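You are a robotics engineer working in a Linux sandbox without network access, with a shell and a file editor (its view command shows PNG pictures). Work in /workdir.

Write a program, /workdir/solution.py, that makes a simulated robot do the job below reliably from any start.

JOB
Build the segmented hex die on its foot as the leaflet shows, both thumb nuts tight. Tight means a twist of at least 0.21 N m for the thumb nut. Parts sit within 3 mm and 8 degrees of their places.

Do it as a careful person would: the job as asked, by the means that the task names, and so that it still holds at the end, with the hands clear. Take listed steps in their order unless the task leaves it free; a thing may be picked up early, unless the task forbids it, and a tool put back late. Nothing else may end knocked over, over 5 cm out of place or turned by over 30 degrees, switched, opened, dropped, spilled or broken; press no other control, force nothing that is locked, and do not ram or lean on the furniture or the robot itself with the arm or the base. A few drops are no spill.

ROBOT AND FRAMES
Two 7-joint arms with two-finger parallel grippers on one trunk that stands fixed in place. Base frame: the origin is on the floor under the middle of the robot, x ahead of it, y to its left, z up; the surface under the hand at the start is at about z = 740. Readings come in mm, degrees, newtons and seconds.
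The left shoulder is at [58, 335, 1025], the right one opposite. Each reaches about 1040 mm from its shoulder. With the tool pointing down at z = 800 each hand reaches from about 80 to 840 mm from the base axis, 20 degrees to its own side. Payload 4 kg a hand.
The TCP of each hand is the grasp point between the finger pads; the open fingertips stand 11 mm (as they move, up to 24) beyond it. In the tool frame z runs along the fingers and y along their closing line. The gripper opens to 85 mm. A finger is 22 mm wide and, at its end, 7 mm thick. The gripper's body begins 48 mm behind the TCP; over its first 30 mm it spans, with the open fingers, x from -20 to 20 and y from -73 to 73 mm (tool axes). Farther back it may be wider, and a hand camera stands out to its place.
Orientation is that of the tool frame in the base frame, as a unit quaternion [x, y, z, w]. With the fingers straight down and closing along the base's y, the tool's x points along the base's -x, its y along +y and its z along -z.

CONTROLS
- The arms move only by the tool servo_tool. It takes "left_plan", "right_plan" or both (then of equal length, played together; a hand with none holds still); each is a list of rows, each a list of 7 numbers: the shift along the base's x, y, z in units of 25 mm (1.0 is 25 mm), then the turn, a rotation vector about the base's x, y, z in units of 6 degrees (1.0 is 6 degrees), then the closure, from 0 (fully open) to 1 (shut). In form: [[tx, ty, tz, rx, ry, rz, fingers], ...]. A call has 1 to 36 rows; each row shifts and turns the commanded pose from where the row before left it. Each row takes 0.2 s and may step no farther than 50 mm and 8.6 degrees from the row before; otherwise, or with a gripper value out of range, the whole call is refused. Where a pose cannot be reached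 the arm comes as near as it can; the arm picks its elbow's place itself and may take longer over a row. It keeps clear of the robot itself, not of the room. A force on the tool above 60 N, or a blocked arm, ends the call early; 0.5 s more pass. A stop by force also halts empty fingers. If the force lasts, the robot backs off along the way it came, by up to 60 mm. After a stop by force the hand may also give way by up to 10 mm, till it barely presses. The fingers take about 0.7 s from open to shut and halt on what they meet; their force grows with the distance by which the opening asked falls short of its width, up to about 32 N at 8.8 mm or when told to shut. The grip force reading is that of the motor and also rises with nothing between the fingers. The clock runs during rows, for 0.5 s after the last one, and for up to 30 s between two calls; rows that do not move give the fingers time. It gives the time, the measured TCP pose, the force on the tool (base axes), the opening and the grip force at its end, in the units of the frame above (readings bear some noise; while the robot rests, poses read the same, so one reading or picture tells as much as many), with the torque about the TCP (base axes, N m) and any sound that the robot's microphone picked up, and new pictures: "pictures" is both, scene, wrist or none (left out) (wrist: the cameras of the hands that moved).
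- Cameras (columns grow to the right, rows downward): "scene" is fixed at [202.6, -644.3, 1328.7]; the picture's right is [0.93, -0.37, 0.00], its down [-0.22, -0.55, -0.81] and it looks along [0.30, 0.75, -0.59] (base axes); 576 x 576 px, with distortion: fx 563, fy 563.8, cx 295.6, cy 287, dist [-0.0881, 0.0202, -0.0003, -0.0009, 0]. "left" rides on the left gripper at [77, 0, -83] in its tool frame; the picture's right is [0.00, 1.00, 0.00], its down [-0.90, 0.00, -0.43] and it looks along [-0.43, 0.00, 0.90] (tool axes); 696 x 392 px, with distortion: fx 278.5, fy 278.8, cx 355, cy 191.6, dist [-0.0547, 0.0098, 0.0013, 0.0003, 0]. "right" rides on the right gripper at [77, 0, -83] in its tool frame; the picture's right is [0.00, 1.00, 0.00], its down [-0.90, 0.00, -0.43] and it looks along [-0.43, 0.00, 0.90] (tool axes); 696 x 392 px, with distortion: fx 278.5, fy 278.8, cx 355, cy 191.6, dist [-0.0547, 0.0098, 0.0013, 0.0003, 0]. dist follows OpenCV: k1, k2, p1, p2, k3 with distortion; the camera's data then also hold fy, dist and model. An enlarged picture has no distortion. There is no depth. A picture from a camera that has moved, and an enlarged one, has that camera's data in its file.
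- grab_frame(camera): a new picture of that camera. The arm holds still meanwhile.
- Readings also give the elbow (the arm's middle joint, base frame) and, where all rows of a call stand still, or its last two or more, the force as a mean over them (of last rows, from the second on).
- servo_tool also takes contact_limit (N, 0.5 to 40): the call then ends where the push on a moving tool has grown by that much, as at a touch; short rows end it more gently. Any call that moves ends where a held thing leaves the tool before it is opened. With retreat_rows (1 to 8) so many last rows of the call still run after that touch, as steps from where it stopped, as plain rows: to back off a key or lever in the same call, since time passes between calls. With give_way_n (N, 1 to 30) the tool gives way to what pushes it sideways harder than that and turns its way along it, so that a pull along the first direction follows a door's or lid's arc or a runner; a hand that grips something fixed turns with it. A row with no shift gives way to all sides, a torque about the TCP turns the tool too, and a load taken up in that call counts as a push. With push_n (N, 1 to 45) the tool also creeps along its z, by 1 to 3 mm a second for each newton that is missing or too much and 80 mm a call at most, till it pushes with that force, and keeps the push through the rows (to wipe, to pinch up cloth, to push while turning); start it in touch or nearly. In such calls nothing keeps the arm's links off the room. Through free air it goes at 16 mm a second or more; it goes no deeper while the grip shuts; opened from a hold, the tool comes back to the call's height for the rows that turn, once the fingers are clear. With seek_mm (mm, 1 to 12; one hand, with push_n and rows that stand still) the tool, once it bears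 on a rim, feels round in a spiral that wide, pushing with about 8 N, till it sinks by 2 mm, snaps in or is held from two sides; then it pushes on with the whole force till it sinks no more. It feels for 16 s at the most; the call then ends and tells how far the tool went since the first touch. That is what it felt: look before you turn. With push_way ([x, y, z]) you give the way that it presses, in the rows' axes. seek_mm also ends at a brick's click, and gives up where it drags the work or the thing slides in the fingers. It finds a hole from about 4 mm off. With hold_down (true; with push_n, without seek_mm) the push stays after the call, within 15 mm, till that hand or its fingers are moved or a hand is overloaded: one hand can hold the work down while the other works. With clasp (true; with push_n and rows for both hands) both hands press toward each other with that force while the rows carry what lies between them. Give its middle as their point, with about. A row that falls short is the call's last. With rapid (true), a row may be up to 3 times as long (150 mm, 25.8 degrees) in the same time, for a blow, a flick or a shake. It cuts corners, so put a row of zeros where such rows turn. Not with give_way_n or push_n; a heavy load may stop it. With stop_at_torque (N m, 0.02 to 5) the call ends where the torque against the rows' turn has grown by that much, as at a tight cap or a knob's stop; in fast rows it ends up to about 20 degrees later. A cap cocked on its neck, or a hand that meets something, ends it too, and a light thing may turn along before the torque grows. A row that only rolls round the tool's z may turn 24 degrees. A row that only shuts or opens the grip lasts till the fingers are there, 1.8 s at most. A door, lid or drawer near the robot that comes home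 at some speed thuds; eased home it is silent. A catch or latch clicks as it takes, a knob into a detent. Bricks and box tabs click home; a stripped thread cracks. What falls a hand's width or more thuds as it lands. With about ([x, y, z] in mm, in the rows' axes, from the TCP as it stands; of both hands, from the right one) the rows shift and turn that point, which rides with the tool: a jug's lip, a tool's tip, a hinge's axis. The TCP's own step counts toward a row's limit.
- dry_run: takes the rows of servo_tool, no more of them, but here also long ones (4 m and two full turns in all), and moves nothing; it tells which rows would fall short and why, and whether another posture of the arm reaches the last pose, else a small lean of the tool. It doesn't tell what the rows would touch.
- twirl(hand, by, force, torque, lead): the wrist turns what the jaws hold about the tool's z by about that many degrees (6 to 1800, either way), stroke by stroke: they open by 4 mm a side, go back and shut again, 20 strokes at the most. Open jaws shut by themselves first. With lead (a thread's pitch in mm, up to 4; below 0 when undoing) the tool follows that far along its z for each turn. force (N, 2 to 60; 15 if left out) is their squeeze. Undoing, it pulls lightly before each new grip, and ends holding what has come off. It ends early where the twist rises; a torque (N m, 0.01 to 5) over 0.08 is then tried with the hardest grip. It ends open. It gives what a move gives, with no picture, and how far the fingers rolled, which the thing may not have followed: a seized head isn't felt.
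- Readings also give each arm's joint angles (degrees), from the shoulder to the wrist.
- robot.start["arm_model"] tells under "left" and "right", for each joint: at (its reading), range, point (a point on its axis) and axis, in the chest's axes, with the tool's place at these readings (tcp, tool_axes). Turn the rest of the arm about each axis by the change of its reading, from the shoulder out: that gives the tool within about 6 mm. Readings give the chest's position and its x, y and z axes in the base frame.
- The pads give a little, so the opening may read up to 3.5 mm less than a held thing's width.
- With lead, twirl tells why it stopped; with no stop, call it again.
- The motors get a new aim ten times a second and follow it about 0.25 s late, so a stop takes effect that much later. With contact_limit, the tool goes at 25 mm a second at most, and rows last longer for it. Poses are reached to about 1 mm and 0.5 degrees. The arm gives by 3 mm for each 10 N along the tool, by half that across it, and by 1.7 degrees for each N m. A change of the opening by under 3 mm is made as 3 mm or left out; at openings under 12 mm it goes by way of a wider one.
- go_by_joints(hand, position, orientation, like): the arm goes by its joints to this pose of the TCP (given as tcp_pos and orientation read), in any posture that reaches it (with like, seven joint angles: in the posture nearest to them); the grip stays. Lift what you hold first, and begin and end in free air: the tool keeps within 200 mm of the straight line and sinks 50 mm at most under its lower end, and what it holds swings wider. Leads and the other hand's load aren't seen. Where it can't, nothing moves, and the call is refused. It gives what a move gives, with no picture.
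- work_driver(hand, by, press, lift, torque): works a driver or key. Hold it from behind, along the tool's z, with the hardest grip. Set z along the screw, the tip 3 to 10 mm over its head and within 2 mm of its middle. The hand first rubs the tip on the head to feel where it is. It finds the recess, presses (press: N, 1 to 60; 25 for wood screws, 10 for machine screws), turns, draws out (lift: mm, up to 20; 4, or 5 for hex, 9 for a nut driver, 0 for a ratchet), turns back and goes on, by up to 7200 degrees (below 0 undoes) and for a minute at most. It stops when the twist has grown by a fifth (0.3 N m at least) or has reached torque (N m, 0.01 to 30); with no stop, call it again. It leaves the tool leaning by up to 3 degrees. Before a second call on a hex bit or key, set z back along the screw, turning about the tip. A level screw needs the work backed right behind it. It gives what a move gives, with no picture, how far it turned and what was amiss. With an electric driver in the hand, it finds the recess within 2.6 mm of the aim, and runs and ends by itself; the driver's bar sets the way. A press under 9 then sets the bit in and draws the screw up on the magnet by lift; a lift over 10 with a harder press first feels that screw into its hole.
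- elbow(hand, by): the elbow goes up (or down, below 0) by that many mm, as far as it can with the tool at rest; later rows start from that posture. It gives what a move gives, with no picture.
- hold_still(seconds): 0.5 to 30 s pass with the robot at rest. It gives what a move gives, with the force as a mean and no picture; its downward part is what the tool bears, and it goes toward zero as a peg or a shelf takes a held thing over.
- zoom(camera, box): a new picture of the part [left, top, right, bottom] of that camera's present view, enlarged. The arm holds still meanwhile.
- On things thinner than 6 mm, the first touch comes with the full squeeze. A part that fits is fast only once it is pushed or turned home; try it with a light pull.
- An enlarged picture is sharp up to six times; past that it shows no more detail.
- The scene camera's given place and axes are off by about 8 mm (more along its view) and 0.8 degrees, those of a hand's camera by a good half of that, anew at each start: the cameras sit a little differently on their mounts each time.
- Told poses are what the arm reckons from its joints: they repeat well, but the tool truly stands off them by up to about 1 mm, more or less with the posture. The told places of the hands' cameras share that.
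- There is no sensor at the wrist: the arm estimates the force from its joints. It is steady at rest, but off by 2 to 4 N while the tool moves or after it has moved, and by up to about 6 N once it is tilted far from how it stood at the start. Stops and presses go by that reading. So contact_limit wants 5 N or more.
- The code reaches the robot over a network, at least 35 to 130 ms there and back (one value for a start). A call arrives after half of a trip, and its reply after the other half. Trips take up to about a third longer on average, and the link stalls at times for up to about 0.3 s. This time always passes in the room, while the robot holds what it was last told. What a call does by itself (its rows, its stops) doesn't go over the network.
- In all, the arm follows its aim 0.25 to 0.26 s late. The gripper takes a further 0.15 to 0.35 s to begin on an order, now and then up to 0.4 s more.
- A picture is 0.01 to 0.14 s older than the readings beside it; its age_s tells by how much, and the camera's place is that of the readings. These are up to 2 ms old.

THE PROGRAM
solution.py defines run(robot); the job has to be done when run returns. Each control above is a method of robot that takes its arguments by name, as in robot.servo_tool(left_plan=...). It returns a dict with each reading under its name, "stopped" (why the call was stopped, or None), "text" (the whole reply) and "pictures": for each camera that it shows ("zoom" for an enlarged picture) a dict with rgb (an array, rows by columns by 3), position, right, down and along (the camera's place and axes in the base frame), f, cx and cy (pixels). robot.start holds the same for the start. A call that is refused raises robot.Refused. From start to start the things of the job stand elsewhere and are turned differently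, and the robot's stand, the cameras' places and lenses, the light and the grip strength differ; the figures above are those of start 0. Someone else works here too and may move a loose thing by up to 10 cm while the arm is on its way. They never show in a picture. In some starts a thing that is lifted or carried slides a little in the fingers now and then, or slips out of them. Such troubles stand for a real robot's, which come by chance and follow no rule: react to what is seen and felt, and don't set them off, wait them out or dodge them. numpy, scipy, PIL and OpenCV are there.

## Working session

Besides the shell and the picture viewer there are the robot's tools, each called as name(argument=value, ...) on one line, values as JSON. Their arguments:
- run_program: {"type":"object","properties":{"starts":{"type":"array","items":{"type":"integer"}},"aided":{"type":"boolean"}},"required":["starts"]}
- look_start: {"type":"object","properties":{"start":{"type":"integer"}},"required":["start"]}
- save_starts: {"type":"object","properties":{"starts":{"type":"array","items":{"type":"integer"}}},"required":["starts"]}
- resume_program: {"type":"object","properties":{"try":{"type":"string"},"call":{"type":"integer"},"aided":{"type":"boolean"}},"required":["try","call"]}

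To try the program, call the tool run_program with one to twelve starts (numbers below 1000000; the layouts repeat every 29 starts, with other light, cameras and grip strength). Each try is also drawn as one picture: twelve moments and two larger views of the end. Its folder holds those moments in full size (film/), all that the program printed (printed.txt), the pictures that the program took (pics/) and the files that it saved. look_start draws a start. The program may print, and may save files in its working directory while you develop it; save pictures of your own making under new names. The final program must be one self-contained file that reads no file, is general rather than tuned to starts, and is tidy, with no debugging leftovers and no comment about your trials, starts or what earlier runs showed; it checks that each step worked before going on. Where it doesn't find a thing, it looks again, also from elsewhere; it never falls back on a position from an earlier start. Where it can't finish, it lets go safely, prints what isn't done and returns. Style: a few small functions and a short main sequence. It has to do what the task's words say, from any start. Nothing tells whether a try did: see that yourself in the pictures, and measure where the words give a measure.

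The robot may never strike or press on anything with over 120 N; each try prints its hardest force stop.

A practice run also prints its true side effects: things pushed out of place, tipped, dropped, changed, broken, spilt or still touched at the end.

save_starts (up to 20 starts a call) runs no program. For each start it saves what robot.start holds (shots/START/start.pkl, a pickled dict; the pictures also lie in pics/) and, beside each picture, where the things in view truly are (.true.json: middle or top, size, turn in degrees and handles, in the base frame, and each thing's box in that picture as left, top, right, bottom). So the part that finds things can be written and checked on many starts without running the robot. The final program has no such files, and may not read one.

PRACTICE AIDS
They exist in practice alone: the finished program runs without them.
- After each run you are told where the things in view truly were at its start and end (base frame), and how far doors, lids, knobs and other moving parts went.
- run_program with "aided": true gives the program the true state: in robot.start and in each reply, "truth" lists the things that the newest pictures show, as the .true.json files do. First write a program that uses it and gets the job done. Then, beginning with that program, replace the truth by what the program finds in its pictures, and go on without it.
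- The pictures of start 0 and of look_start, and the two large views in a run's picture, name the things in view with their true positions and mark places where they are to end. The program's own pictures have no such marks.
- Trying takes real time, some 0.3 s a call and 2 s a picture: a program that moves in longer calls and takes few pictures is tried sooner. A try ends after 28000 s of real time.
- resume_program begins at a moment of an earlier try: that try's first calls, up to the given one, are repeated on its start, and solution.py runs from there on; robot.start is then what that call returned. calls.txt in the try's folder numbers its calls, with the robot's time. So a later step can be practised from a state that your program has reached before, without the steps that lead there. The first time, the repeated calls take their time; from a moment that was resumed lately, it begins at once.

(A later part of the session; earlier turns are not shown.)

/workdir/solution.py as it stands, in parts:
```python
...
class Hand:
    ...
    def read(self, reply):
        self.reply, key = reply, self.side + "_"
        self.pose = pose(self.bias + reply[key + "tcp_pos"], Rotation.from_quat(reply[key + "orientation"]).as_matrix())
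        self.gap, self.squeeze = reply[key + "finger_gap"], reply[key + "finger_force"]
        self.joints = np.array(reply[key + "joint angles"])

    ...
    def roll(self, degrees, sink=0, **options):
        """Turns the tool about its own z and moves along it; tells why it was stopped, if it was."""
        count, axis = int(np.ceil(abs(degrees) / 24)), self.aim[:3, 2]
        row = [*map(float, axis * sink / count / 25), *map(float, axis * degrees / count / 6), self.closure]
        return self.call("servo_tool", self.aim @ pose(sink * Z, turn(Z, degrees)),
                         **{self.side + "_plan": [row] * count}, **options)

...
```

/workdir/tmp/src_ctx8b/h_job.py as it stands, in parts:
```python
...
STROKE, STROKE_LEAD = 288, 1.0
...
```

```bash
cd /workdir && sed -n 960,1400p solution.py
```

```text
        if len(held) < 3 or margins.max() < 1.2:
            return np.inf
        span = np.ptp(held, axis=0).max()
        worst = max(worst, 3 / min(margins.max(), 5) + 8 / np.clip(span, 1, 16) + abs(held[:, 2].mean()) / 25)
    return worst


def room_to_take(heights, tool, width):
    """How far the hand stays over the obstacles as it comes in open and shuts."""
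    open_points = tool_points(width + SPARE_GAP)
    return min(clearance(heights, tool, tool_points(width)), clearance(heights, tool, open_points),
               clearance(heights, shifted(tool, 12 * way_out(tool)), open_points))


def tilt_of(tool):
    return angle_between(tool[:3, 2], -Z)


class Move:
    """A way to take a thing: its pose, the tool's pose in its frame, and how it may be set down on the way."""

    def __init__(self, cost, T, G, width, downs=(), floor=False):
        self.cost, self.T, self.G, self.width, self.downs, self.floor = cost, T, G, width, downs, floor
        self.hand = self.joints = None


def both_ways(part, azimuth):
    """A pinch, and the same from the other side if the part's symmetry does not give that."""
    return (azimuth, azimuth + 180)[:1 + len(part.spins) % 2]


def building_grips(thing, heights):
    """The grips from which a thing can be built in straight away."""
    part, moves = thing.part, []
    for T, (rank, tip) in itertools.product(part.alike(thing.pose), enumerate(part.tips)):
        for azimuth in both_ways(part, part.pinches[0]):
            G, width = grip(part, azimuth, 0, tip, 0), pinch(part, azimuth)[0]
            if tilt_of(T @ G) < 40 and room_to_take(heights, T @ G, width) > 0.8:
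                moves.append(Move(rank + 2 * abs((T @ G)[2, 1]), T, G, width))
    return moves


def turning_grips(thing, heights):
    """The grips from which a thing can be set down upright or, failing that, nearer to it or somewhere else."""
    part, moves = thing.part, []
    for T, azimuth in itertools.product(part.alike(thing.pose)[::1 + part.round], part.pinches):
        lying, sides = -T[2, :3], [turn(Z, azimuth) @ way for way in (X, -X) if T[2, 2] < -0.5]
        landings = [(0, -Z, 1.5), *((2, side, 1.5) for side in sides), (2.5, -Z, -2.4), (7, lying, -2.4)]
        closing, width = T[:3, :3] @ turn(Z, azimuth) @ Y, pinch(part, azimuth)[0]
        if abs(closing[2]) > 0.65 or part.flips and T[2, 2] < -0.5:
            continue
        if abs(closing[2]) < min(0.2, 4.8 / width):
            T = pose(T[:3, 3], aligning(closing, closing * [1, 1, 0]) @ T[:3, :3])
        for azimuth, pitch in itertools.product(both_ways(part, azimuth), range(-180, 180, 5)):
            if tilt_of(T @ grip(part, azimuth, pitch, 0, 0)) > 50:
                continue
            for height, depth in itertools.product(np.linspace(-part.half, part.half, 3 if part.round else 9), (9, 5)):
                tool = T @ grip(part, azimuth, pitch, height, depth)
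                lift = max(0, 0.5 - room_to_take(heights, tool, width))
                G = inverse(T) @ shifted(tool, lift * way_out(tool) / way_out(tool)[2])
                cost = weakness(part, azimuth, G) + tilt_of(tool) / 100 + 10 * abs(closing[2])
                for extra, down, least_room in landings if cost < np.inf else ():
                    landed = landing_pose(part, down) @ G
                    room = moved(landed, tool_points(width))[:, 2].min()
                    if room > least_room and tilt_of(landed) < 76:
                        floor = room_to_take(heights, T @ G, width) < 0.6 and weakness(part, azimuth, G) > 1.9
                        cost += extra + tilt_of(landed) / 100 + 1 / max(room, 1.5)
                        moves.append(Move(cost, T, G, width, (down, lying), floor))
                        break
    return sorted(moves, key=lambda move: move.cost)


def landing_pose(part, down):
    """A part's pose on a floor through the origin, with one of its own directions pointing down."""
    rotation = aligning(down, -Z)
    return pose([0, 0, -(part.shape.points @ rotation[2]).min()], rotation)


def room_over(heights, level):
    """A map of the distance to the nearest thing that is higher than a level."""
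    return cv2.distanceTransform((heights < level).astype(np.uint8), cv2.DIST_L2, 5)


def free_spots(bench, heights, radius):
    """Places on the board with this much room around them."""
    spots = moved(bench.foot, list(itertools.product(range(-260, 261, 20), range(-108, 109, 18), [BOARD_Z])))
    return spots[height_at(room_over(heights, spots[0, 2] + 1), spots) > radius]


def handy(hand, heights, T):
    """Whether a part that rests in this pose is easy to take again: from above or, if it lies, aslant from its top."""
    axis = T[:3, 2] if T[2, 2] > -0.9 else Z
    rotation = turn(Z, heading(axis)) @ turn(Y, angle_between(axis, Z) / 2) @ DOWN
    tools = [pose(T[:3, 3] + 22 * Z, rotation @ turn(Z, yaw)) for yaw in (0, 180)]
    return any(clearance(heights, tool, tool_points(40)) > 0 and hand.posture(tool)[1] < 2 for tool in tools)


def plan_landing(bench, heights, hand, part, G, down, start, fall=4):
    """The tool's pose for setting a held part down on the board, from `fall` over it at the most, or None."""
    landed, options = landing_pose(part, down) @ G, []
    points = tool_points(round(np.ptp(moved(inverse(G), part.skin)[:, 1])) + SPARE_GAP)
    short = max(0, 1.5 - moved(landed, points)[:, 2].min())
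    if short > fall:
        return None
    spots = free_spots(bench, heights, part.shape.radius + 22)
    for spot in spots[np.argsort(np.linalg.norm(spots - hand.chain(start)[0][:3, 3], axis=1))]:
        for yaw in range(0, 360, 30):
            tool = pose(spot + short * Z, turn(Z, yaw)) @ landed
            if clearance(heights, tool, points) > 1:
                joints, strain = hand.posture(tool)
                if joints is not None and hand.posture(shifted(tool, [0, 0, 70]))[0] is not None:
                    awkward = not handy(hand, heights, tool @ inverse(G))
                    options.append((awkward, strain + np.abs(joints - start).sum() / 200, len(options), tool))
        if sum(not option[0] for option in options) > 40:
            break
    return min(options)[-1] if options else None


def build_poses(part, place, G):
    """The tool's poses for building a part in, where the fingers keep off the studs."""
    tools = [place @ spin @ G for spin in part.spins]
    if part in (P_RING, P_WASHER):
        tools = [tool for tool in tools if abs(tool[:3, 1] @ place[:3, 0]) < 0.6]
    return tools


def plan_move(bench, hands, thing, place):
    """The easiest way to take a thing toward its place with one of the hands, or None."""
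    heights, options = widened(bench.obstacles(but=thing), 2), []

    def reached(moves):
        for move, (rank, hand) in itertools.product(moves, enumerate(hands)):
            tool = move.T @ move.G
            joints, strain = hand.posture(tool)
            if joints is not None and hand.posture(shifted(tool, 60 * way_out(tool)))[0] is not None:
                move = copy.copy(move)
                move.hand, move.joints = hand, joints
                move.cost += rank + strain + np.abs(joints - hand.joints).sum() / 600
                yield move

    ends = {}
    for move in reached(building_grips(thing, heights)):
        key = move.hand, move.G.tobytes()
        if key not in ends:
            ends[key] = [move.hand.posture(tool) for tool in build_poses(thing.part, place, move.G)]
        move.cost += min(strain + (np.abs(joints - move.joints).sum() / 400 if strain < np.inf else 0)
                         for joints, strain in ends[key])
        if move.cost < np.inf:
            options.append(move)
    if options:
        return min(options, key=lambda move: move.cost)
    for move in sorted(itertools.islice(reached(turning_grips(thing, heights)), 80), key=lambda move: move.cost)[::4]:
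        if plan_landing(bench, heights, move.hand, thing.part, move.G, move.downs[0], move.joints) is not None:
            move.cost += 10
            return move
    return None


# ---------------------------------------------------------------- getting about

def raised(T, height):
    return shifted(T, Z * max(0, height - T[2, 3]))


def joint_path(hand, joints):
    """The poses that the tool passes on its way to these joint angles."""
    count = int(np.abs(joints - hand.joints).max() / 2) + 3
    return [hand.chain(between)[0] for between in np.linspace(hand.joints, joints, count)]


def glide(hand, goal, heights):
    """Carries a load to a pose, everywhere as low as the things under its way allow; tells whether it could."""
    joints = hand.posture(goal)[0]
    if joints is None:
        return False
    path = [hand.aim, *joint_path(hand, joints)[1:-1], goal]
    heights, points, index = widened(heights, 10), hand.outline(), np.arange(len(path))
    needs = np.array([T[2, 3] + 12 - clearance(heights, T, points) for T in path])
    needs = np.maximum(needs, min(hand.aim[2, 3], goal[2, 3]))
    needs[[0, -1]] = np.maximum(needs[[0, -1]], [hand.aim[2, 3], goal[2, 3]])
    levels = (needs - 12 * np.maximum(np.abs(index - index[:, None]) - 2, 0)).max(1)
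    path = [shifted(T, (level - T[2, 3]) * Z) for T, level in zip(path, levels)]
    via = path[:1]
    for T, after in itertools.pairwise(path[1:]):
        if (np.array(apart(via[-1], after)) > [35, 7]).any():
            via.append(T)
    return not hand.line(goal, 35, via + path[-1:])


def swing(hand, goal, heights):
    """Takes a hand to a pose in free air, over the obstacles but no higher than needed; tells whether it could."""
    heights, lowest = widened(heights, 10), min(hand.pose[2, 3], goal[2, 3])
    for lift in (0, 35, 70, 110, 160, 220, 300):
        end = raised(goal, lowest + lift)
        joints = hand.posture(end)[0]
        if joints is None:
            continue
        if hand.pose[2, 3] < lowest + lift - 5:
            hand.line(raised(hand.aim, lowest + lift))
        points, path = hand.outline(), joint_path(hand, joints)
        margins = [12 + min(apart(T, path[0])[0], apart(T, path[-1])[0], 200) / 5 for T in path]
        if all(clearance(heights, T, points) > margin for T, margin in zip(path, margins)) and hand.jump(end, joints):
            if end[2, 3] > goal[2, 3]:
                hand.move(goal)
            return True
    return False


def go(hand, goal, heights):
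    """Takes a hand to a pose, if need be by way of an easy one."""
    easy = upright_tool([430, 230 * hand.sign, 1060], 20 * hand.sign)
    if hand.load and glide(hand, goal, heights) or swing(hand, goal, heights):
        return
    if not ((swing(hand, easy, heights) or glide(hand, easy, heights)) and swing(hand, goal, heights)):
        hand.shunned.append(goal)
        raise Trouble(f"the {hand.side} hand finds no clear way")


def park(hand, heights):
    aside = upright_tool([380, 600 * hand.sign, 1080], 60 * hand.sign)
    if apart(aside, hand.pose)[0] > 30:
        go(hand, aside, heights)


def travel(hand, goal, heights):
    park(hand.other, heights)
    go(hand, goal, heights)


DETOURS = (0, 0), (40, 0), (80, 0), (40, 60), (80, 100), (160, 40)


def close_views(hand, bench, point, span=130):
    """Two near pictures of a place, from different sides; if need be from farther in and from higher up."""
    heights, stands, views = bench.obstacles(), [], []
    inward = unit(np.array([bench.foot[0, 3], 80 * hand.sign, point[2]]) - point)
    for (nudge, rise), yaw in itertools.product(DETOURS, range(0, 360, 20)):
        tool = upright_tool(point + nudge * inward + (85 + span / 2 + rise) * Z, yaw)
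        (joints, strain), (_, down, ahead) = hand.posture(tool), moved(inverse(tool @ hand.mount), point)
        if joints is not None and abs(down) < 0.55 * ahead and clearance(heights, tool, tool_points(FULL_GAP)) > 20:
            stands.append((strain + (nudge + rise) / 20, joints, tool))
    while stands and len(views) < 2:
        tool = min(stands, key=lambda stand: stand[0] + np.abs(stand[1] - hand.joints).sum() / 300)[2]
        travel(hand, tool, heights)
        hand.jaws(FULL_GAP)
        views.append(hand.view(point, span))
        ray, least = views[0].eye - point, 7000 / (130 + span)
        stands = [stand for stand in stands if angle_between(moved(stand[2], hand.mount[:3, 3]) - point, ray) > least]
    return views


# ---------------------------------------------------------------- learning the scene

TABLE_HEIGHT = 740
FREE = np.array([12, 12, 12, 3, 3, 5.0])


def wide_view(hand):
    return hand.view(moved(hand.pose, 300 * Z), 2000)


def find_foot(hands):
    """The foot's rough pose, with its x to the robot's right."""
    floor = np.full(MAP_SIZE, TABLE_HEIGHT + 270, np.float32)
    for aside in (None, 0, 150, 300):
        for hand in hands:
            if aside is not None:
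                travel(hand, upright_tool([420, aside * hand.sign, 1080], 0), floor)
            foot = locate(P_FOOT, TABLE_HEIGHT + BOARD_Z - TABLE_Z, [wide_view(hand)],
                          np.array([500, 0, TABLE_HEIGHT - TABLE_Z]), (7, 11), [10, 10, 10, 1, 1, 5])
            if foot.share > 0.48:
                along = foot.pose[:3, 0] * -np.sign(foot.pose[1, 0])
                return pose(foot.centre, aligning(X, along * [1, 1, 0]))
    raise Trouble("the foot is nowhere to be seen")


def hand_eye(sights, foot):
    """The camera's mount and the foot's pose that best explain some (view, pose seen) pairs."""
    def unpack(x):
        return NOMINAL_MOUNT @ twist(x[:6]), foot @ twist([x[6], x[7], 0, 0, 0, x[8]]), x[9]

    def residuals(x):
        (mount, flat, rise), errors = unpack(x), [x[:6] / [5, 5, 10, 0.01, 0.01, 0.01]]
        for view, seen in sights:
            local = view.back @ seen
            expected = inverse(view.tool @ mount) @ shifted(flat, rise * Z)
            gap, ray = expected[:3, 3] - local[:3, 3], unit(local[:3, 3])
            errors += [(gap - 0.8 * ray * (gap @ ray)) * 1400 / np.linalg.norm(local[:3, 3]),
                       rotvec(expected[:3, :3] @ local[:3, :3].T) / 0.15]
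        return np.concatenate(errors)

    solution = least_squares(residuals, np.zeros(10), loss="soft_l1", x_scale=[1, 1, 1, .01, .01, .01, 1, 1, .01, 1])
    mount, flat, rise = unpack(solution.x)
    return mount, shifted(flat, rise * Z)


def calibrate(hand, foot):
    """Finds how a hand's camera sits, by looking at the foot and touching it; gives the foot's pose."""
    heights, sights = Bench(foot).fixed, []
    for aside, rise, yaw in ((90, 220, 20), (-90, 220, 20), (-90, 220, 200), (90, 220, 200),
                             (0, 115, 260), (0, 115, 140), (0, 115, 20)):
        tool = upright_tool(foot[:3, 3] + [0, aside * hand.sign, rise], yaw * hand.sign)
        if hand.posture(tool)[0] is None:
            continue
        travel(hand, tool, heights)
        hand.jaws(FULL_GAP)
        view = hand.view(foot[:3, 3] + 15 * Z, 170)
        rough = locate(P_FOOT, foot[2, 3] + BOARD_Z, [view], foot[:3, 3], (1, 1), [10, 10, 10, 2, 2, 5]).pose
        if rough is not None:
            rough = min((rough, rough @ pose(rotation=turn(Z, 180))), key=lambda T: apart(T, foot)[1])
            seen, (_, share) = polish(FOOT, rough, [view], FREE)
            sights += [(view, seen)] * bool(share > 0.45)
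    if len(sights) < 4:
        raise Trouble(f"the {hand.side} camera does not show the foot well")
    mount, foot = hand_eye(sights, foot)
    hand.jaws(0)
    tips_on_top = upright_tool(foot[:3, 3] + tip_reach(0) * Z, 20 * hand.sign)
    hand.move(shifted(tips_on_top, 25 * Z))
    if hand.feel(shifted(tips_on_top, -25 * Z)) < 3:
        raise Trouble("the foot is not where it was seen")
    error = hand.pose[2, 3] - tips_on_top[2, 3]
    hand.mount = shifted(mount, -error * Z)
    hand.move(shifted(tips_on_top, 100 * Z))
    return shifted(foot, error * Z)


def find_leaflet(bench, hand):
    """Marks the leaflet as an obstacle."""
    middle, views = bench.foot[:3, 3], []
    for aside in (100, -100, 0):
        tool = upright_tool(middle + [-60, aside * hand.sign, 320], 20 * hand.sign)
        if hand.posture(tool)[0] is not None:
            travel(hand, tool, bench.fixed)
            views.append(wide_view(hand))
        if len(views) > 1:
            leaflet = locate(P_LEAFLET, middle[2] + TABLE_Z + 5, views, middle + [270, 0, 100], (3, 7),
                             [10, 10, 2, 1, 1, 5])
            if leaflet.share > 0.5:
                return bench.stand_leaflet(leaflet.pose)


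def survey(bench, hands, spread=0):
    """Looks for the loose parts from three sides with each hand; `spread` widens the search."""
    middle, views = bench.foot[:3, 3], []
    for hand in sorted(hands, key=lambda hand: abs(hand.pose[1, 3])):
        for ahead, aside, yaw in ((-53, 50, 0), (-53, 310, 0), (53, 200, 180)):
            stands = [upright_tool(middle + [ahead + nudge, (aside + spread) * hand.sign, rise], yaw * hand.sign)
                      for rise in (340, 300) for nudge in (0, -60, 60)]
            tool = next((tool for tool in stands if hand.posture(tool)[0] is not None), None)
            if tool is not None:
                travel(hand, tool, bench.obstacles())
                hand.jaws(FULL_GAP)
                views += [hand.view(middle + [x, (175 + spread) * hand.sign, -15], 250 + spread / 2)
                          for x in (-100 - spread / 4, 100 + spread / 4)]
    bench.identify(views, middle - 20 * Z, (6 + spread // 70, 11 + spread // 30))


def explore(hands):
    """Calibrates both hands on the foot and maps the bench; gives None if that fails again and again."""
    for _ in range(3):
        try:
            foot = calibrate(hands[0], find_foot(hands))
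            offset = foot[:3, 3] - calibrate(hands[1], foot)[:3, 3]
            hands[1].bias, hands[1].aim = hands[1].bias + offset, shifted(hands[1].aim, offset)
            bench = Bench(foot)
            find_leaflet(bench, hands[1])
            survey(bench, hands)
            if any(map(bench.misses, PARTS)):
                survey(bench, hands, 30)
            return bench
        except Trouble as trouble:
            print(f"Looking again: {trouble}.")
    return None


# ---------------------------------------------------------------- handling the parts

IN_HAND = np.array([3, 0.4, 3, 1, 5, 1.5])


def poses_in_hand(load, gap):
    """Poses that a held part may have come to, by rolling about its axis and tipping about the fingertips."""
    tips = tip_reach(gap) * Z
    for roll in [0] if load.part.round else range(-48, 49, 6):
        rolled = load.pose @ pose(rotation=turn(Z, roll))
        across = moved(rolled, load.part.shape.points)[:, 1]
        if roll == 0 or load.part is P_SEGMENT and -1 < np.ptp(across) - gap < 1.3:
            rolled = shifted(rolled, -tips - Y * (across.max() + across.min()) / 2)
            yield from (pose(tips, turn(Y, pitch)) @ rolled for pitch in range(-30, 31, 3))


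def measure_load(hand):
    """Finds how the held part sits between the fingers, and how well that is seen; gives the picture."""
    load, shape = hand.load, hand.load.part.shape
    picture = hand.view(moved(hand.pose, load.centre + 12 * Z), max(100, 2.2 * shape.radius))
    view, trials, fits = picture.from_tool(), [], []
    view.map_edges(load.centre)
    slides = np.array(list(itertools.product(np.arange(-9, 9.1), [0], np.arange(-6, 15.1, 1.5))))
    for T in poses_in_hand(load, hand.gap):
        scores = sweep(shape, T[:3, :3], T[:3, 3] + slides, [view])
        trials.append((-scores.max(), len(trials), shifted(T, slides[scores.argmax()])))
    for bonus, start in [(1.15, load.pose)] + [(1, trial[2]) for trial in sorted(trials)[:3]]:
        rough = fit(shape, start, [view], IN_HAND, COARSE[3:])
        T, (evidence, share) = polish(shape, rough, [view], IN_HAND, anchor=start)
        fits.append((evidence * bonus, share, T))
    _, load.share, T = max(fits, key=lambda result: result[0])
    if load.share > 0.33:
        load.pose = T
    return picture


def take(bench, thing, move):
    """Picks a thing up, after a last look at it."""
    hand, part, tool = move.hand, thing.part, move.T @ move.G
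    out = way_out(tool)
    travel(hand, shifted(tool, 45 * out), bench.obstacles())
    bench.forget(thing)
    hand.jaws(move.width + SPARE_GAP)
    view, hiders = hand.view(thing.centre, max(100, 2.5 * part.shape.radius)), bench.hiders()
    seen = fit(part.shape, thing.pose, [view], np.array([1.5, 1.5, 0.3, 0.5, 0.5, 1]), COARSE[2:], hiders)
    if support(part.shape, seen, [view], hiders)[1] < 0.35:
        raise Trouble(f"the {part.name} is no longer where it was")
    tool = shifted(tool, (seen[:3, 3] - thing.centre) * [1, 1, 0])
    hand.move(shifted(tool, 30 * out))
    hand.shunned.append(tool)
    if hand.feel(tool, 10, 4) > 2.5:
        raise Trouble(f"the fingers met something on their way to the {part.name}")
    if move.floor:
        hand.feel(shifted(hand.aim, -5 * Z))
    hand.jaws(0)
    if not -4.5 < hand.gap - move.width < 2:
        raise Trouble(f"the fingers shut to {hand.gap:.0f} mm on the {part.name}")
    hand.load = Thing(part, shifted(inverse(move.G), (tool[:3, 3] - hand.pose[:3, 3]) @ tool[:3, :3] * [1, 0, 1]))
    hand.move(shifted(hand.aim, 45 * out), 8)
    hand.shunned.pop()
    measure_load(hand)


def let_go(hand, spare=6):
    """Opens the fingers by a little and draws them off the thing between them."""
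    hand.load = None
```

```bash
cd /workdir && sed -n 1400,1790p solution.py
```

```text
    hand.load = None
    hand.jaws(hand.gap + spare if hand.gap > EMPTY_GAP else 0)
    hand.line(shifted(hand.aim, 50 * way_out(hand.aim)), 10)


def set_down(bench, hand, downs):
    """Puts the held part on a free place of the board: with one of these sides down or, failing that, as it hangs."""
    load, heights = hand.load, bench.obstacles()
    for down, fall in [(down, 4) for down in downs] + [(load.pose[2, :3], 30)]:
        tool = plan_landing(bench, widened(heights, 2), hand, load.part, inverse(load.pose), down, hand.joints, fall)
        if tool is not None:
            break
    else:
        raise Trouble(f"there is no way to set the {load.part.name} down")
    landed = tool @ load.pose
    travel(hand, shifted(tool, 22 * Z), heights)
    measure_load(hand)
    if apart(landed, tool @ load.pose)[1] > 3:
        raise Trouble(f"the {load.part.name} has turned in the fingers")
    hand.feel(shifted(tool, -8 * Z), 6, 3)
    bench.loose.append(Thing(load.part, hand.pose @ load.pose, 100, 1))
    let_go(hand, SPARE_GAP + 2)


def easiest(hand, tools):
    """Of some poses of the tool, the one that the arm takes most easily."""
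    def effort(tool):
        joints, strain = hand.posture(tool)
        return strain if joints is None else strain + np.abs(joints - hand.joints).sum() / 300 + tilt_of(tool) / 15

    tool = min(tools, key=effort, default=None)
    if tool is None or effort(tool) == np.inf:
        raise Trouble(f"the {hand.side} hand cannot get there")
    return tool


def over_place(bench, thing, step):
    """Whether a thing stands over the place of a step, about as it should."""
    part, place = PLACES[step][0], bench.place(step)
    return (thing.part is part and np.linalg.norm((thing.centre - place[:3, 3])[:2]) < 3.5
            and min(angle_between(T[:3, 2], Z) if part.round else apart(T, place)[1]
                    for T in part.alike(thing.pose)) < 12)


def way_to_room(bench, heights, thing):
    """A short shift that takes a thing toward open room, away from what stands about it and the table's edge."""
    stretch, middle = 20 + thing.part.shape.radius / 2, bench.foot[:3, 3]
    from_edge = np.arange(MAP_SIZE[0])[:, None] + MAP_CORNER[0] - middle[0] - TABLE_FRONT
    room = np.minimum(room_over(heights, thing.skin[:, 2].min() + 4), from_edge)
    to_open = np.argwhere(room > 1.2 * stretch) + MAP_CORNER - thing.centre[:2]
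    pull = unit(np.r_[to_open[np.linalg.norm(to_open, axis=1).argmin()], 0] + 10 * unit(middle - thing.centre))

    def gain(way):
        spaces = height_at(room, thing.centre + np.outer([stretch / 2, stretch], way))
        return np.minimum(spaces, 1.5 * stretch).sum() + 10 * way @ pull

    return stretch * max((turn(Z, yaw) @ X for yaw in range(0, 360, 20)), key=gain)


def shove(bench, hand, thing):
    """Presses on a thing that no grip can take: home if it is on the die, else to draw it into the open."""
    heights, skin = bench.obstacles(but=thing), thing.skin
    drag = way_to_room(bench, heights, thing)
    crest = skin[skin[:, 2] > skin[:, 2].max() - 1.5]
    top = min(crest, key=lambda point: np.linalg.norm(point - thing.centre - 5 * unit(drag)))
    tools = [pose(top, turn(Y, lean)) @ upright_tool(tip_reach(0) * Z, yaw)
             for lean in range(-30, 41, 10) for yaw in range(0, 360, 30)]
    tool = easiest(hand, [tool for tool in tools if clearance(heights, shifted(tool, Z), tool_points(0)) > 0
                          and hand.posture(shifted(tool, drag))[0] is not None])
    hand.jaws(0)
    travel(hand, shifted(tool, 30 * Z), bench.obstacles())
    hand.feel(shifted(tool, -8 * Z), 8, 3)
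    if not any(over_place(bench, thing, step) for step in bench.steps_left()):
        hand.move(shifted(hand.aim, -4 * Z))
        hand.feel(shifted(hand.aim, drag), 20)
    bench.forget(thing)
    raise Trouble(f"the {thing.part.name} had to be pushed")


# ---------------------------------------------------------------- building

def line_up(bench, hand, place, over):
    """Holds the part exactly at an offset from its place, by sight; gives the place in the base frame."""
    foot, load = bench.foot, hand.load
    for _ in range(3):
        before, view = load.pose, measure_load(hand)
        if load.share < 0.33:
            raise Trouble(f"the {load.part.name} sits badly in the fingers")
        hiders = [(load.part.shape, hand.pose @ load.pose)] + bench.hiders()[1:]
        foot = fit(FOOT, foot, [view], np.array([0.7, 0.7, 0.05, 0.02, 0.02, 0.1]), COARSE[4:], hiders, bench.foot)
        hand.move(shifted(foot @ place, over) @ inverse(load.pose))
        if max(apart(before, load.pose)) < 2:
            break
    return foot @ place


def lower_into(bench, hand, step):
    """Brings the held part over its place and lowers it as far as the fingers can go; gives its seat."""
    part = hand.load.part
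    tool = easiest(hand, build_poses(part, bench.place(step), inverse(hand.load.pose)))
    place = inverse(bench.foot) @ tool @ hand.load.pose
    outward = tool[:3, :3] @ hand.load.pose[:3, 0] * (part is P_SEGMENT)
    over = (part.entry + 7 + part.half - place[2, 3]) * Z
    travel(hand, shifted(tool, over + 3 * outward), bench.obstacles())
    for aside in np.outer([3, 5, 7], outward):
        seat = line_up(bench, hand, place, over + aside)
        tool = seat @ inverse(hand.load.pose)
        halfway = shifted(tool, (part.fall + 3) * Z)
        if part is not P_SEGMENT or hand.feel(shifted(halfway, aside), 8, 4) < 2 and hand.feel(halfway, 8, 1) < 2:
            hand.feel(shifted(tool, -3 * Z), 7, 2)
        if hand.pose[2, 3] - tool[2, 3] < part.fall + 2.2:
            return seat
        hand.move(raised(hand.aim, tool[2, 3] + over[2]), 6)
    raise Trouble(f"the {part.name} does not go into its place")


def drop_in(hand, seat):
    """Lets a segment slide the last bit between its neighbours; the fingers shut over it once it has."""
    width, hand.load = hand.gap, None
    for nudge in (-0.6, 1.2, -0.6):
        hand.jaws(width + 3.2)
        hand.move(raised(hand.aim, seat[2, 3] + P_SEGMENT.half + 0.7 + tip_reach(width)))
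        hand.jaws(0)
        if hand.gap < EMPTY_GAP:
            return
        hand.move(shifted(hand.aim, nudge * seat[:3, 0]))


def build_in(bench, hand, step):
    """Puts the held part into its place; a nut is run down its stud."""
    part, seat = hand.load.part, lower_into(bench, hand, step)
    rise = (hand.pose @ hand.load.pose)[2, 3] - seat[2, 3]
    if part is P_NUT:
        run_down(hand, seat[:3, 3], rise)
    elif part is P_SEGMENT and rise > 2:
        drop_in(hand, seat)
    let_go(hand, 3.2 if part is P_SEGMENT else 6)


NUT_WIDTH, NUT_TWIST = 27.4, 0.21
STROKE, STROKE_LEAD = 288, 1.0
TIGHTENING = 220


def over_nut(centre, yaw):
    return upright_tool(centre + (P_NUT.tips[0] + tip_reach(NUT_WIDTH)) * Z, yaw)


def stroke(hand, centre, sink=0, **options):
    """Takes a new hold of a nut and turns it on by one stroke; tells why that was stopped, if it was."""
    hand.load = None
    hand.jaws(NUT_WIDTH + SPARE_GAP)
    tool = over_nut(centre, heading(-hand.aim[:, 0]))
    if max(apart(tool, hand.aim)) > 0.2:
        hand.move(tool)
    for _ in range(2):
        if hand.joints[6] * hand.sign > -100:
            hand.roll(-140 - hand.joints[6] * hand.sign)
    hand.jaws(0)
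    if abs(hand.gap - NUT_WIDTH) > 3:
        raise Trouble("the thumb nut is not between the fingers")
    stopped = hand.roll(STROKE, sink, **options)
    return stopped


def run_down(hand, seat, rise):
    """Turns a nut down its stud, from this high over its seat."""
    for count in range(round(rise / STROKE_LEAD)):
        stroke(hand, seat + (rise - count * STROKE_LEAD) * Z, STROKE_LEAD)


def tighten(hand, seat):
    """Turns a seated nut on till the wrist has felt the twist asked for.

    Each stroke that slips over the knurl draws it a little tighter, so a weaker grip makes more of them.
    """
    stroke(hand, seat)
    for _ in range(round(TIGHTENING / max(hand.squeeze, 15)) - 2):
        stroke(hand, seat)
    if not any("torque" in (stroke(hand, seat, stop_at_torque=NUT_TWIST) or "") for _ in range(4)):
        raise Trouble("the thumb nut does not get tight")


def turn_on(bench, hand, step, nut):
    """Goes on with a nut that is on its stud, its middle at a point."""
    seat = bench.place(step)[:3, 3]
    tool = easiest(hand, [over_nut(nut, yaw) for yaw in range(0, 360, 30)])
    hand.jaws(NUT_WIDTH + SPARE_GAP)
    travel(hand, shifted(tool, 35 * Z), bench.obstacles())
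    if hand.feel(tool, 10, 4) > 2.5:
        raise Trouble("the fingers met something on their way to the thumb nut")
    bench.tightened.discard(step)
    if nut[2] - seat[2] > 1.2:
        run_down(hand, np.r_[nut[:2], seat[2]], nut[2] - seat[2])
    else:
        tighten(hand, np.r_[nut[:2], seat[2]])
        bench.tightened.add(step)
    let_go(hand)


def sighting(bench, views, step, rises):
    """The best fit of a step's part near its place, begun at these heights over it."""
    part, hiders = PLACES[step][0], bench.hiders(but=bench.built.get(step))
    fits = [fit(part.shape, shifted(bench.place(step), rise * Z), views, np.array([2, 2, 2, 4, 4, 4.0]), COARSE, hiders)
            for rise in rises]
    return max((Thing(part, T, *support(part.shape, T, views, hiders)) for T in fits), key=lambda thing: thing.evidence)


def sits_right(bench, thing, step):
    rise = abs(thing.centre[2] - bench.place(step)[2, 3])
    low = rise < 1.6 and step in bench.tightened if thing.part is P_NUT else rise < 2.2
    return thing.share > 0.38 and low and over_place(bench, thing, step)


def inspect(bench, hand, step):
    """Looks whether the part of a step sits in its place; a segment may have come to any of the six."""
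    part = PLACES[step][0]
    views = close_views(hand, bench, bench.place(step)[:3, 3])
    if support(FOOT, bench.foot, views, bench.hiders()[1:])[1] < 0.22:
        raise Lost("the foot is not in its place")
    for k in [step] + [k for k, (other, _) in enumerate(PLACES) if other is part is P_SEGMENT and k != step]:
        thing = sighting(bench, views, k, [0])
        if not sits_right(bench, thing, k) and (k == step or k in bench.built):
            thing = sighting(bench, views, k, range(-2, part.entry + 12 - round(PLACES[k][1][2, 3] - part.half), 2))
        bench.built.pop(k, None)
        if sits_right(bench, thing, k):
            bench.forget(thing)
            bench.built[k] = Thing(part, bench.place(k))
        elif thing.share > 0.48 and bench.has_room(thing):
            bench.forget(thing)
            bench.loose.append(thing)


# ---------------------------------------------------------------- the job

MOST_TRIES = 42


def at_work(hands):
    return min(hands, key=lambda hand: abs(hand.pose[1, 3]))


def look_around(bench, hand, point, part):
    """Looks afresh at the things about a point, and for a part that may have fallen there."""
    point = np.r_[point[:2], bench.foot[2, 3] - 15]
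    views = close_views(hand, bench, point, 240)
    bench.identify(views, point, (3, 3))
    if bench.misses(part) or np.linalg.norm(point - bench.foot[:3, 3]) < 40:
        bench.identify(views, point, (3, 3), part)


def on_foot(bench, thing):
    return height_at(bench.ground, thing.centre) > bench.foot[2, 3] - 1


def bother(bench, thing, hand):
    """Ranks things: those in the way on the foot come first, then the upright, well seen and near ones."""
    distance = np.linalg.norm(thing.centre - hand.pose[:3, 3])
    return distance / 1000 - abs(thing.pose[2, 2]) - thing.share - 3 * on_foot(bench, thing)


def nearer_hand(hands, point):
    hand = at_work(hands)
    return hand if point[1] * hand.sign > -60 else hand.other


def candidates(bench, hands, part):
    """The loose things of a kind, one after the other, each just seen from near by."""
    passed = []
    for _ in range(12):
        things = [thing for thing in bench.likely(part)
                  if all(np.linalg.norm(thing.centre - other) > 10 for other in passed)]
        if not things:
            return
        point = min(things, key=lambda thing: bother(bench, thing, at_work(hands))).centre
        hand = nearer_hand(hands, point)
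        found = bench.identify(close_views(hand, bench, point), point, (1, 1))
        found = [thing for thing in found if thing.part is part and np.linalg.norm(thing.centre - point) < 35]
        passed += [point] + [thing.centre for thing in found]
        if not found:
            look_around(bench, hand, point, part)
        yield from found


def choose(bench, hands, step):
    """A thing for a step and the way to take it, which is None if there is none."""
    part = PLACES[step][0]
    for spread in (None, 0, 100):
        if spread is not None:
            survey(bench, hands, spread)
            if bench.misses(part):
                look_around(bench, at_work(hands), bench.foot[:3, 3], part)
        blocked = []
        for thing in candidates(bench, hands, part):
            hand = nearer_hand(hands, thing.centre)
            move = plan_move(bench, [hand, hand.other], thing, bench.place(step))
            if move or on_foot(bench, thing):
                return thing, move
            blocked.append(thing)
        if blocked:
            return max(blocked, key=lambda thing: thing.evidence), None
    raise Lost(f"no {part.name} is to be seen")


def nut_on_stud(bench, step):
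    highest = bench.place(step)[2, 3] + P_NUT.fall + 3
    return next((nut for nut in bench.likely(P_NUT) if over_place(bench, nut, step) and nut.centre[2] < highest), None)


def advance(bench, hands, step):
    """Moves one part: into its place or, if it lies badly for that, into a better pose."""
    nut = nut_on_stud(bench, step)
    if nut:
        turn_on(bench, at_work(hands), step, nut.centre)
        return inspect(bench, at_work(hands), step)
    thing, move = choose(bench, hands, step)
    if nut_on_stud(bench, step):
        return None
    if not move:
        return shove(bench, nearer_hand(hands, thing.centre), thing)
    take(bench, thing, move)
    if move.downs:
        return set_down(bench, move.hand, move.downs)
    build_in(bench, move.hand, step)
    inspect(bench, move.hand, step)
    if step not in bench.built and not nut_on_stud(bench, step):
        raise Trouble(f"the {thing.part.name} does not sit in its place")


def recover(bench, hands, step):
    """Empties the hands and looks afresh at the place where the trouble was, and at the die if that is near."""
    hand, part, die = at_work(hands), PLACES[step][0], bench.foot[:3, 3]
    point = moved(hand.pose, 25 * Z)
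    distance = np.linalg.norm((point - die)[:2])
    if hand.load:
        measure_load(hand)
        set_down(bench, hand, [-Z, Z] if hand.load.part.flips else [-Z])
    elif point[2] < die[2] + STUD_TOP + 5:
        let_go(hand)
    if distance < 150:
        count = len(bench.built)
        inspect(bench, hand, step)
        if len(bench.built) > count or nut_on_stud(bench, step):
            return
        look_around(bench, hand, die, part)
    if distance > 60:
        look_around(bench, hand, point, part)


def assemble(bench, hands):
    """Works through the leaflet's steps, till all are done or one has been tried too often."""
    tries, action = collections.Counter(), advance
    while bench.steps_left() and tries[bench.steps_left()[0]] < MOST_TRIES:
        step = bench.steps_left()[0]
        tries[step] += 1
        try:
            action(bench, hands, step)
            action = advance
        except Trouble as trouble:
            print(f"Trying again: {trouble}.")
            tries[step] += MOST_TRIES // 3 * isinstance(trouble, Lost)
            action = recover


def finish(bench, hands):
    """Puts down what is still held, takes the hands away and tells what is not done."""
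    heights = bench.obstacles() if bench else np.full(MAP_SIZE, TABLE_HEIGHT + 270, np.float32)
    for hand in sorted(hands, key=lambda hand: abs(hand.pose[1, 3])):
        with contextlib.suppress(Trouble):
            if hand.load:
                set_down(bench, hand, [-Z])
        with contextlib.suppress(Trouble):
            if hand.load:
                hand.feel(shifted(hand.aim, (TABLE_HEIGHT - hand.pose[2, 3]) * Z), 6, 10)
            if hand.pose[2, 3] < TABLE_HEIGHT + 150:
                let_go(hand)
            park(hand, heights)
    left = [PLACES[step][0].name for step in (bench.steps_left() if bench else range(len(PLACES)))]
    print("Not done: " + ", ".join(left) + "." if left else "The die is built and both thumb nuts are tight.")


def run(robot):
    hands = [Hand(robot, "right"), Hand(robot, "left")]
    hands[0].other, hands[1].other = hands[::-1]
    bench = explore(hands)
    if bench:
        assemble(bench, hands)
    finish(bench, hands)
```

```bash
cd /workdir && grep -n -A4 "stopped = hand.roll(STROKE" src/h_job.py && python - <<'E'
import re
p='src/h_job.py'
s=open(p).read()
i=s.index("    stopped = hand.roll(STROKE")
j=s.index("    return stopped\n", i)+len("    return stopped\n")
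print(repr(s[i:j]))
s=s[:i]+"    return hand.roll(STROKE, sink, **options)\n"+s[j:]
open(p,'w').write(s)
E
python build.py final && python tmp/lint.py | grep -v "unused local"; python -c "import solution; print('import ok')"; grep -n "#D\|dbg\|open(\|pickle\|truth" solution.py; cp solution.py tmp/solution_final_a.py; cp -r src tmp/src_ctx9
```

```text
237:    stopped = hand.roll(STROKE, sink, **options)
238-    note("stroke", hand.pose[:3, 3] - tool[:3, 3], hand.joints[6], hand.reply[hand.side + "_torque"][2], (stopped or "")[:60])  #D
239-    return stopped
240-
241-
'    stopped = hand.roll(STROKE, sink, **options)\n    note("stroke", hand.pose[:3, 3] - tool[:3, 3], hand.joints[6], hand.reply[hand.side + "_torque"][2], (stopped or "")[:60])  #D\n    return stopped\n'
1786 lines
unused globals ['run']
unused attrs set()
long lines []
import ok
```

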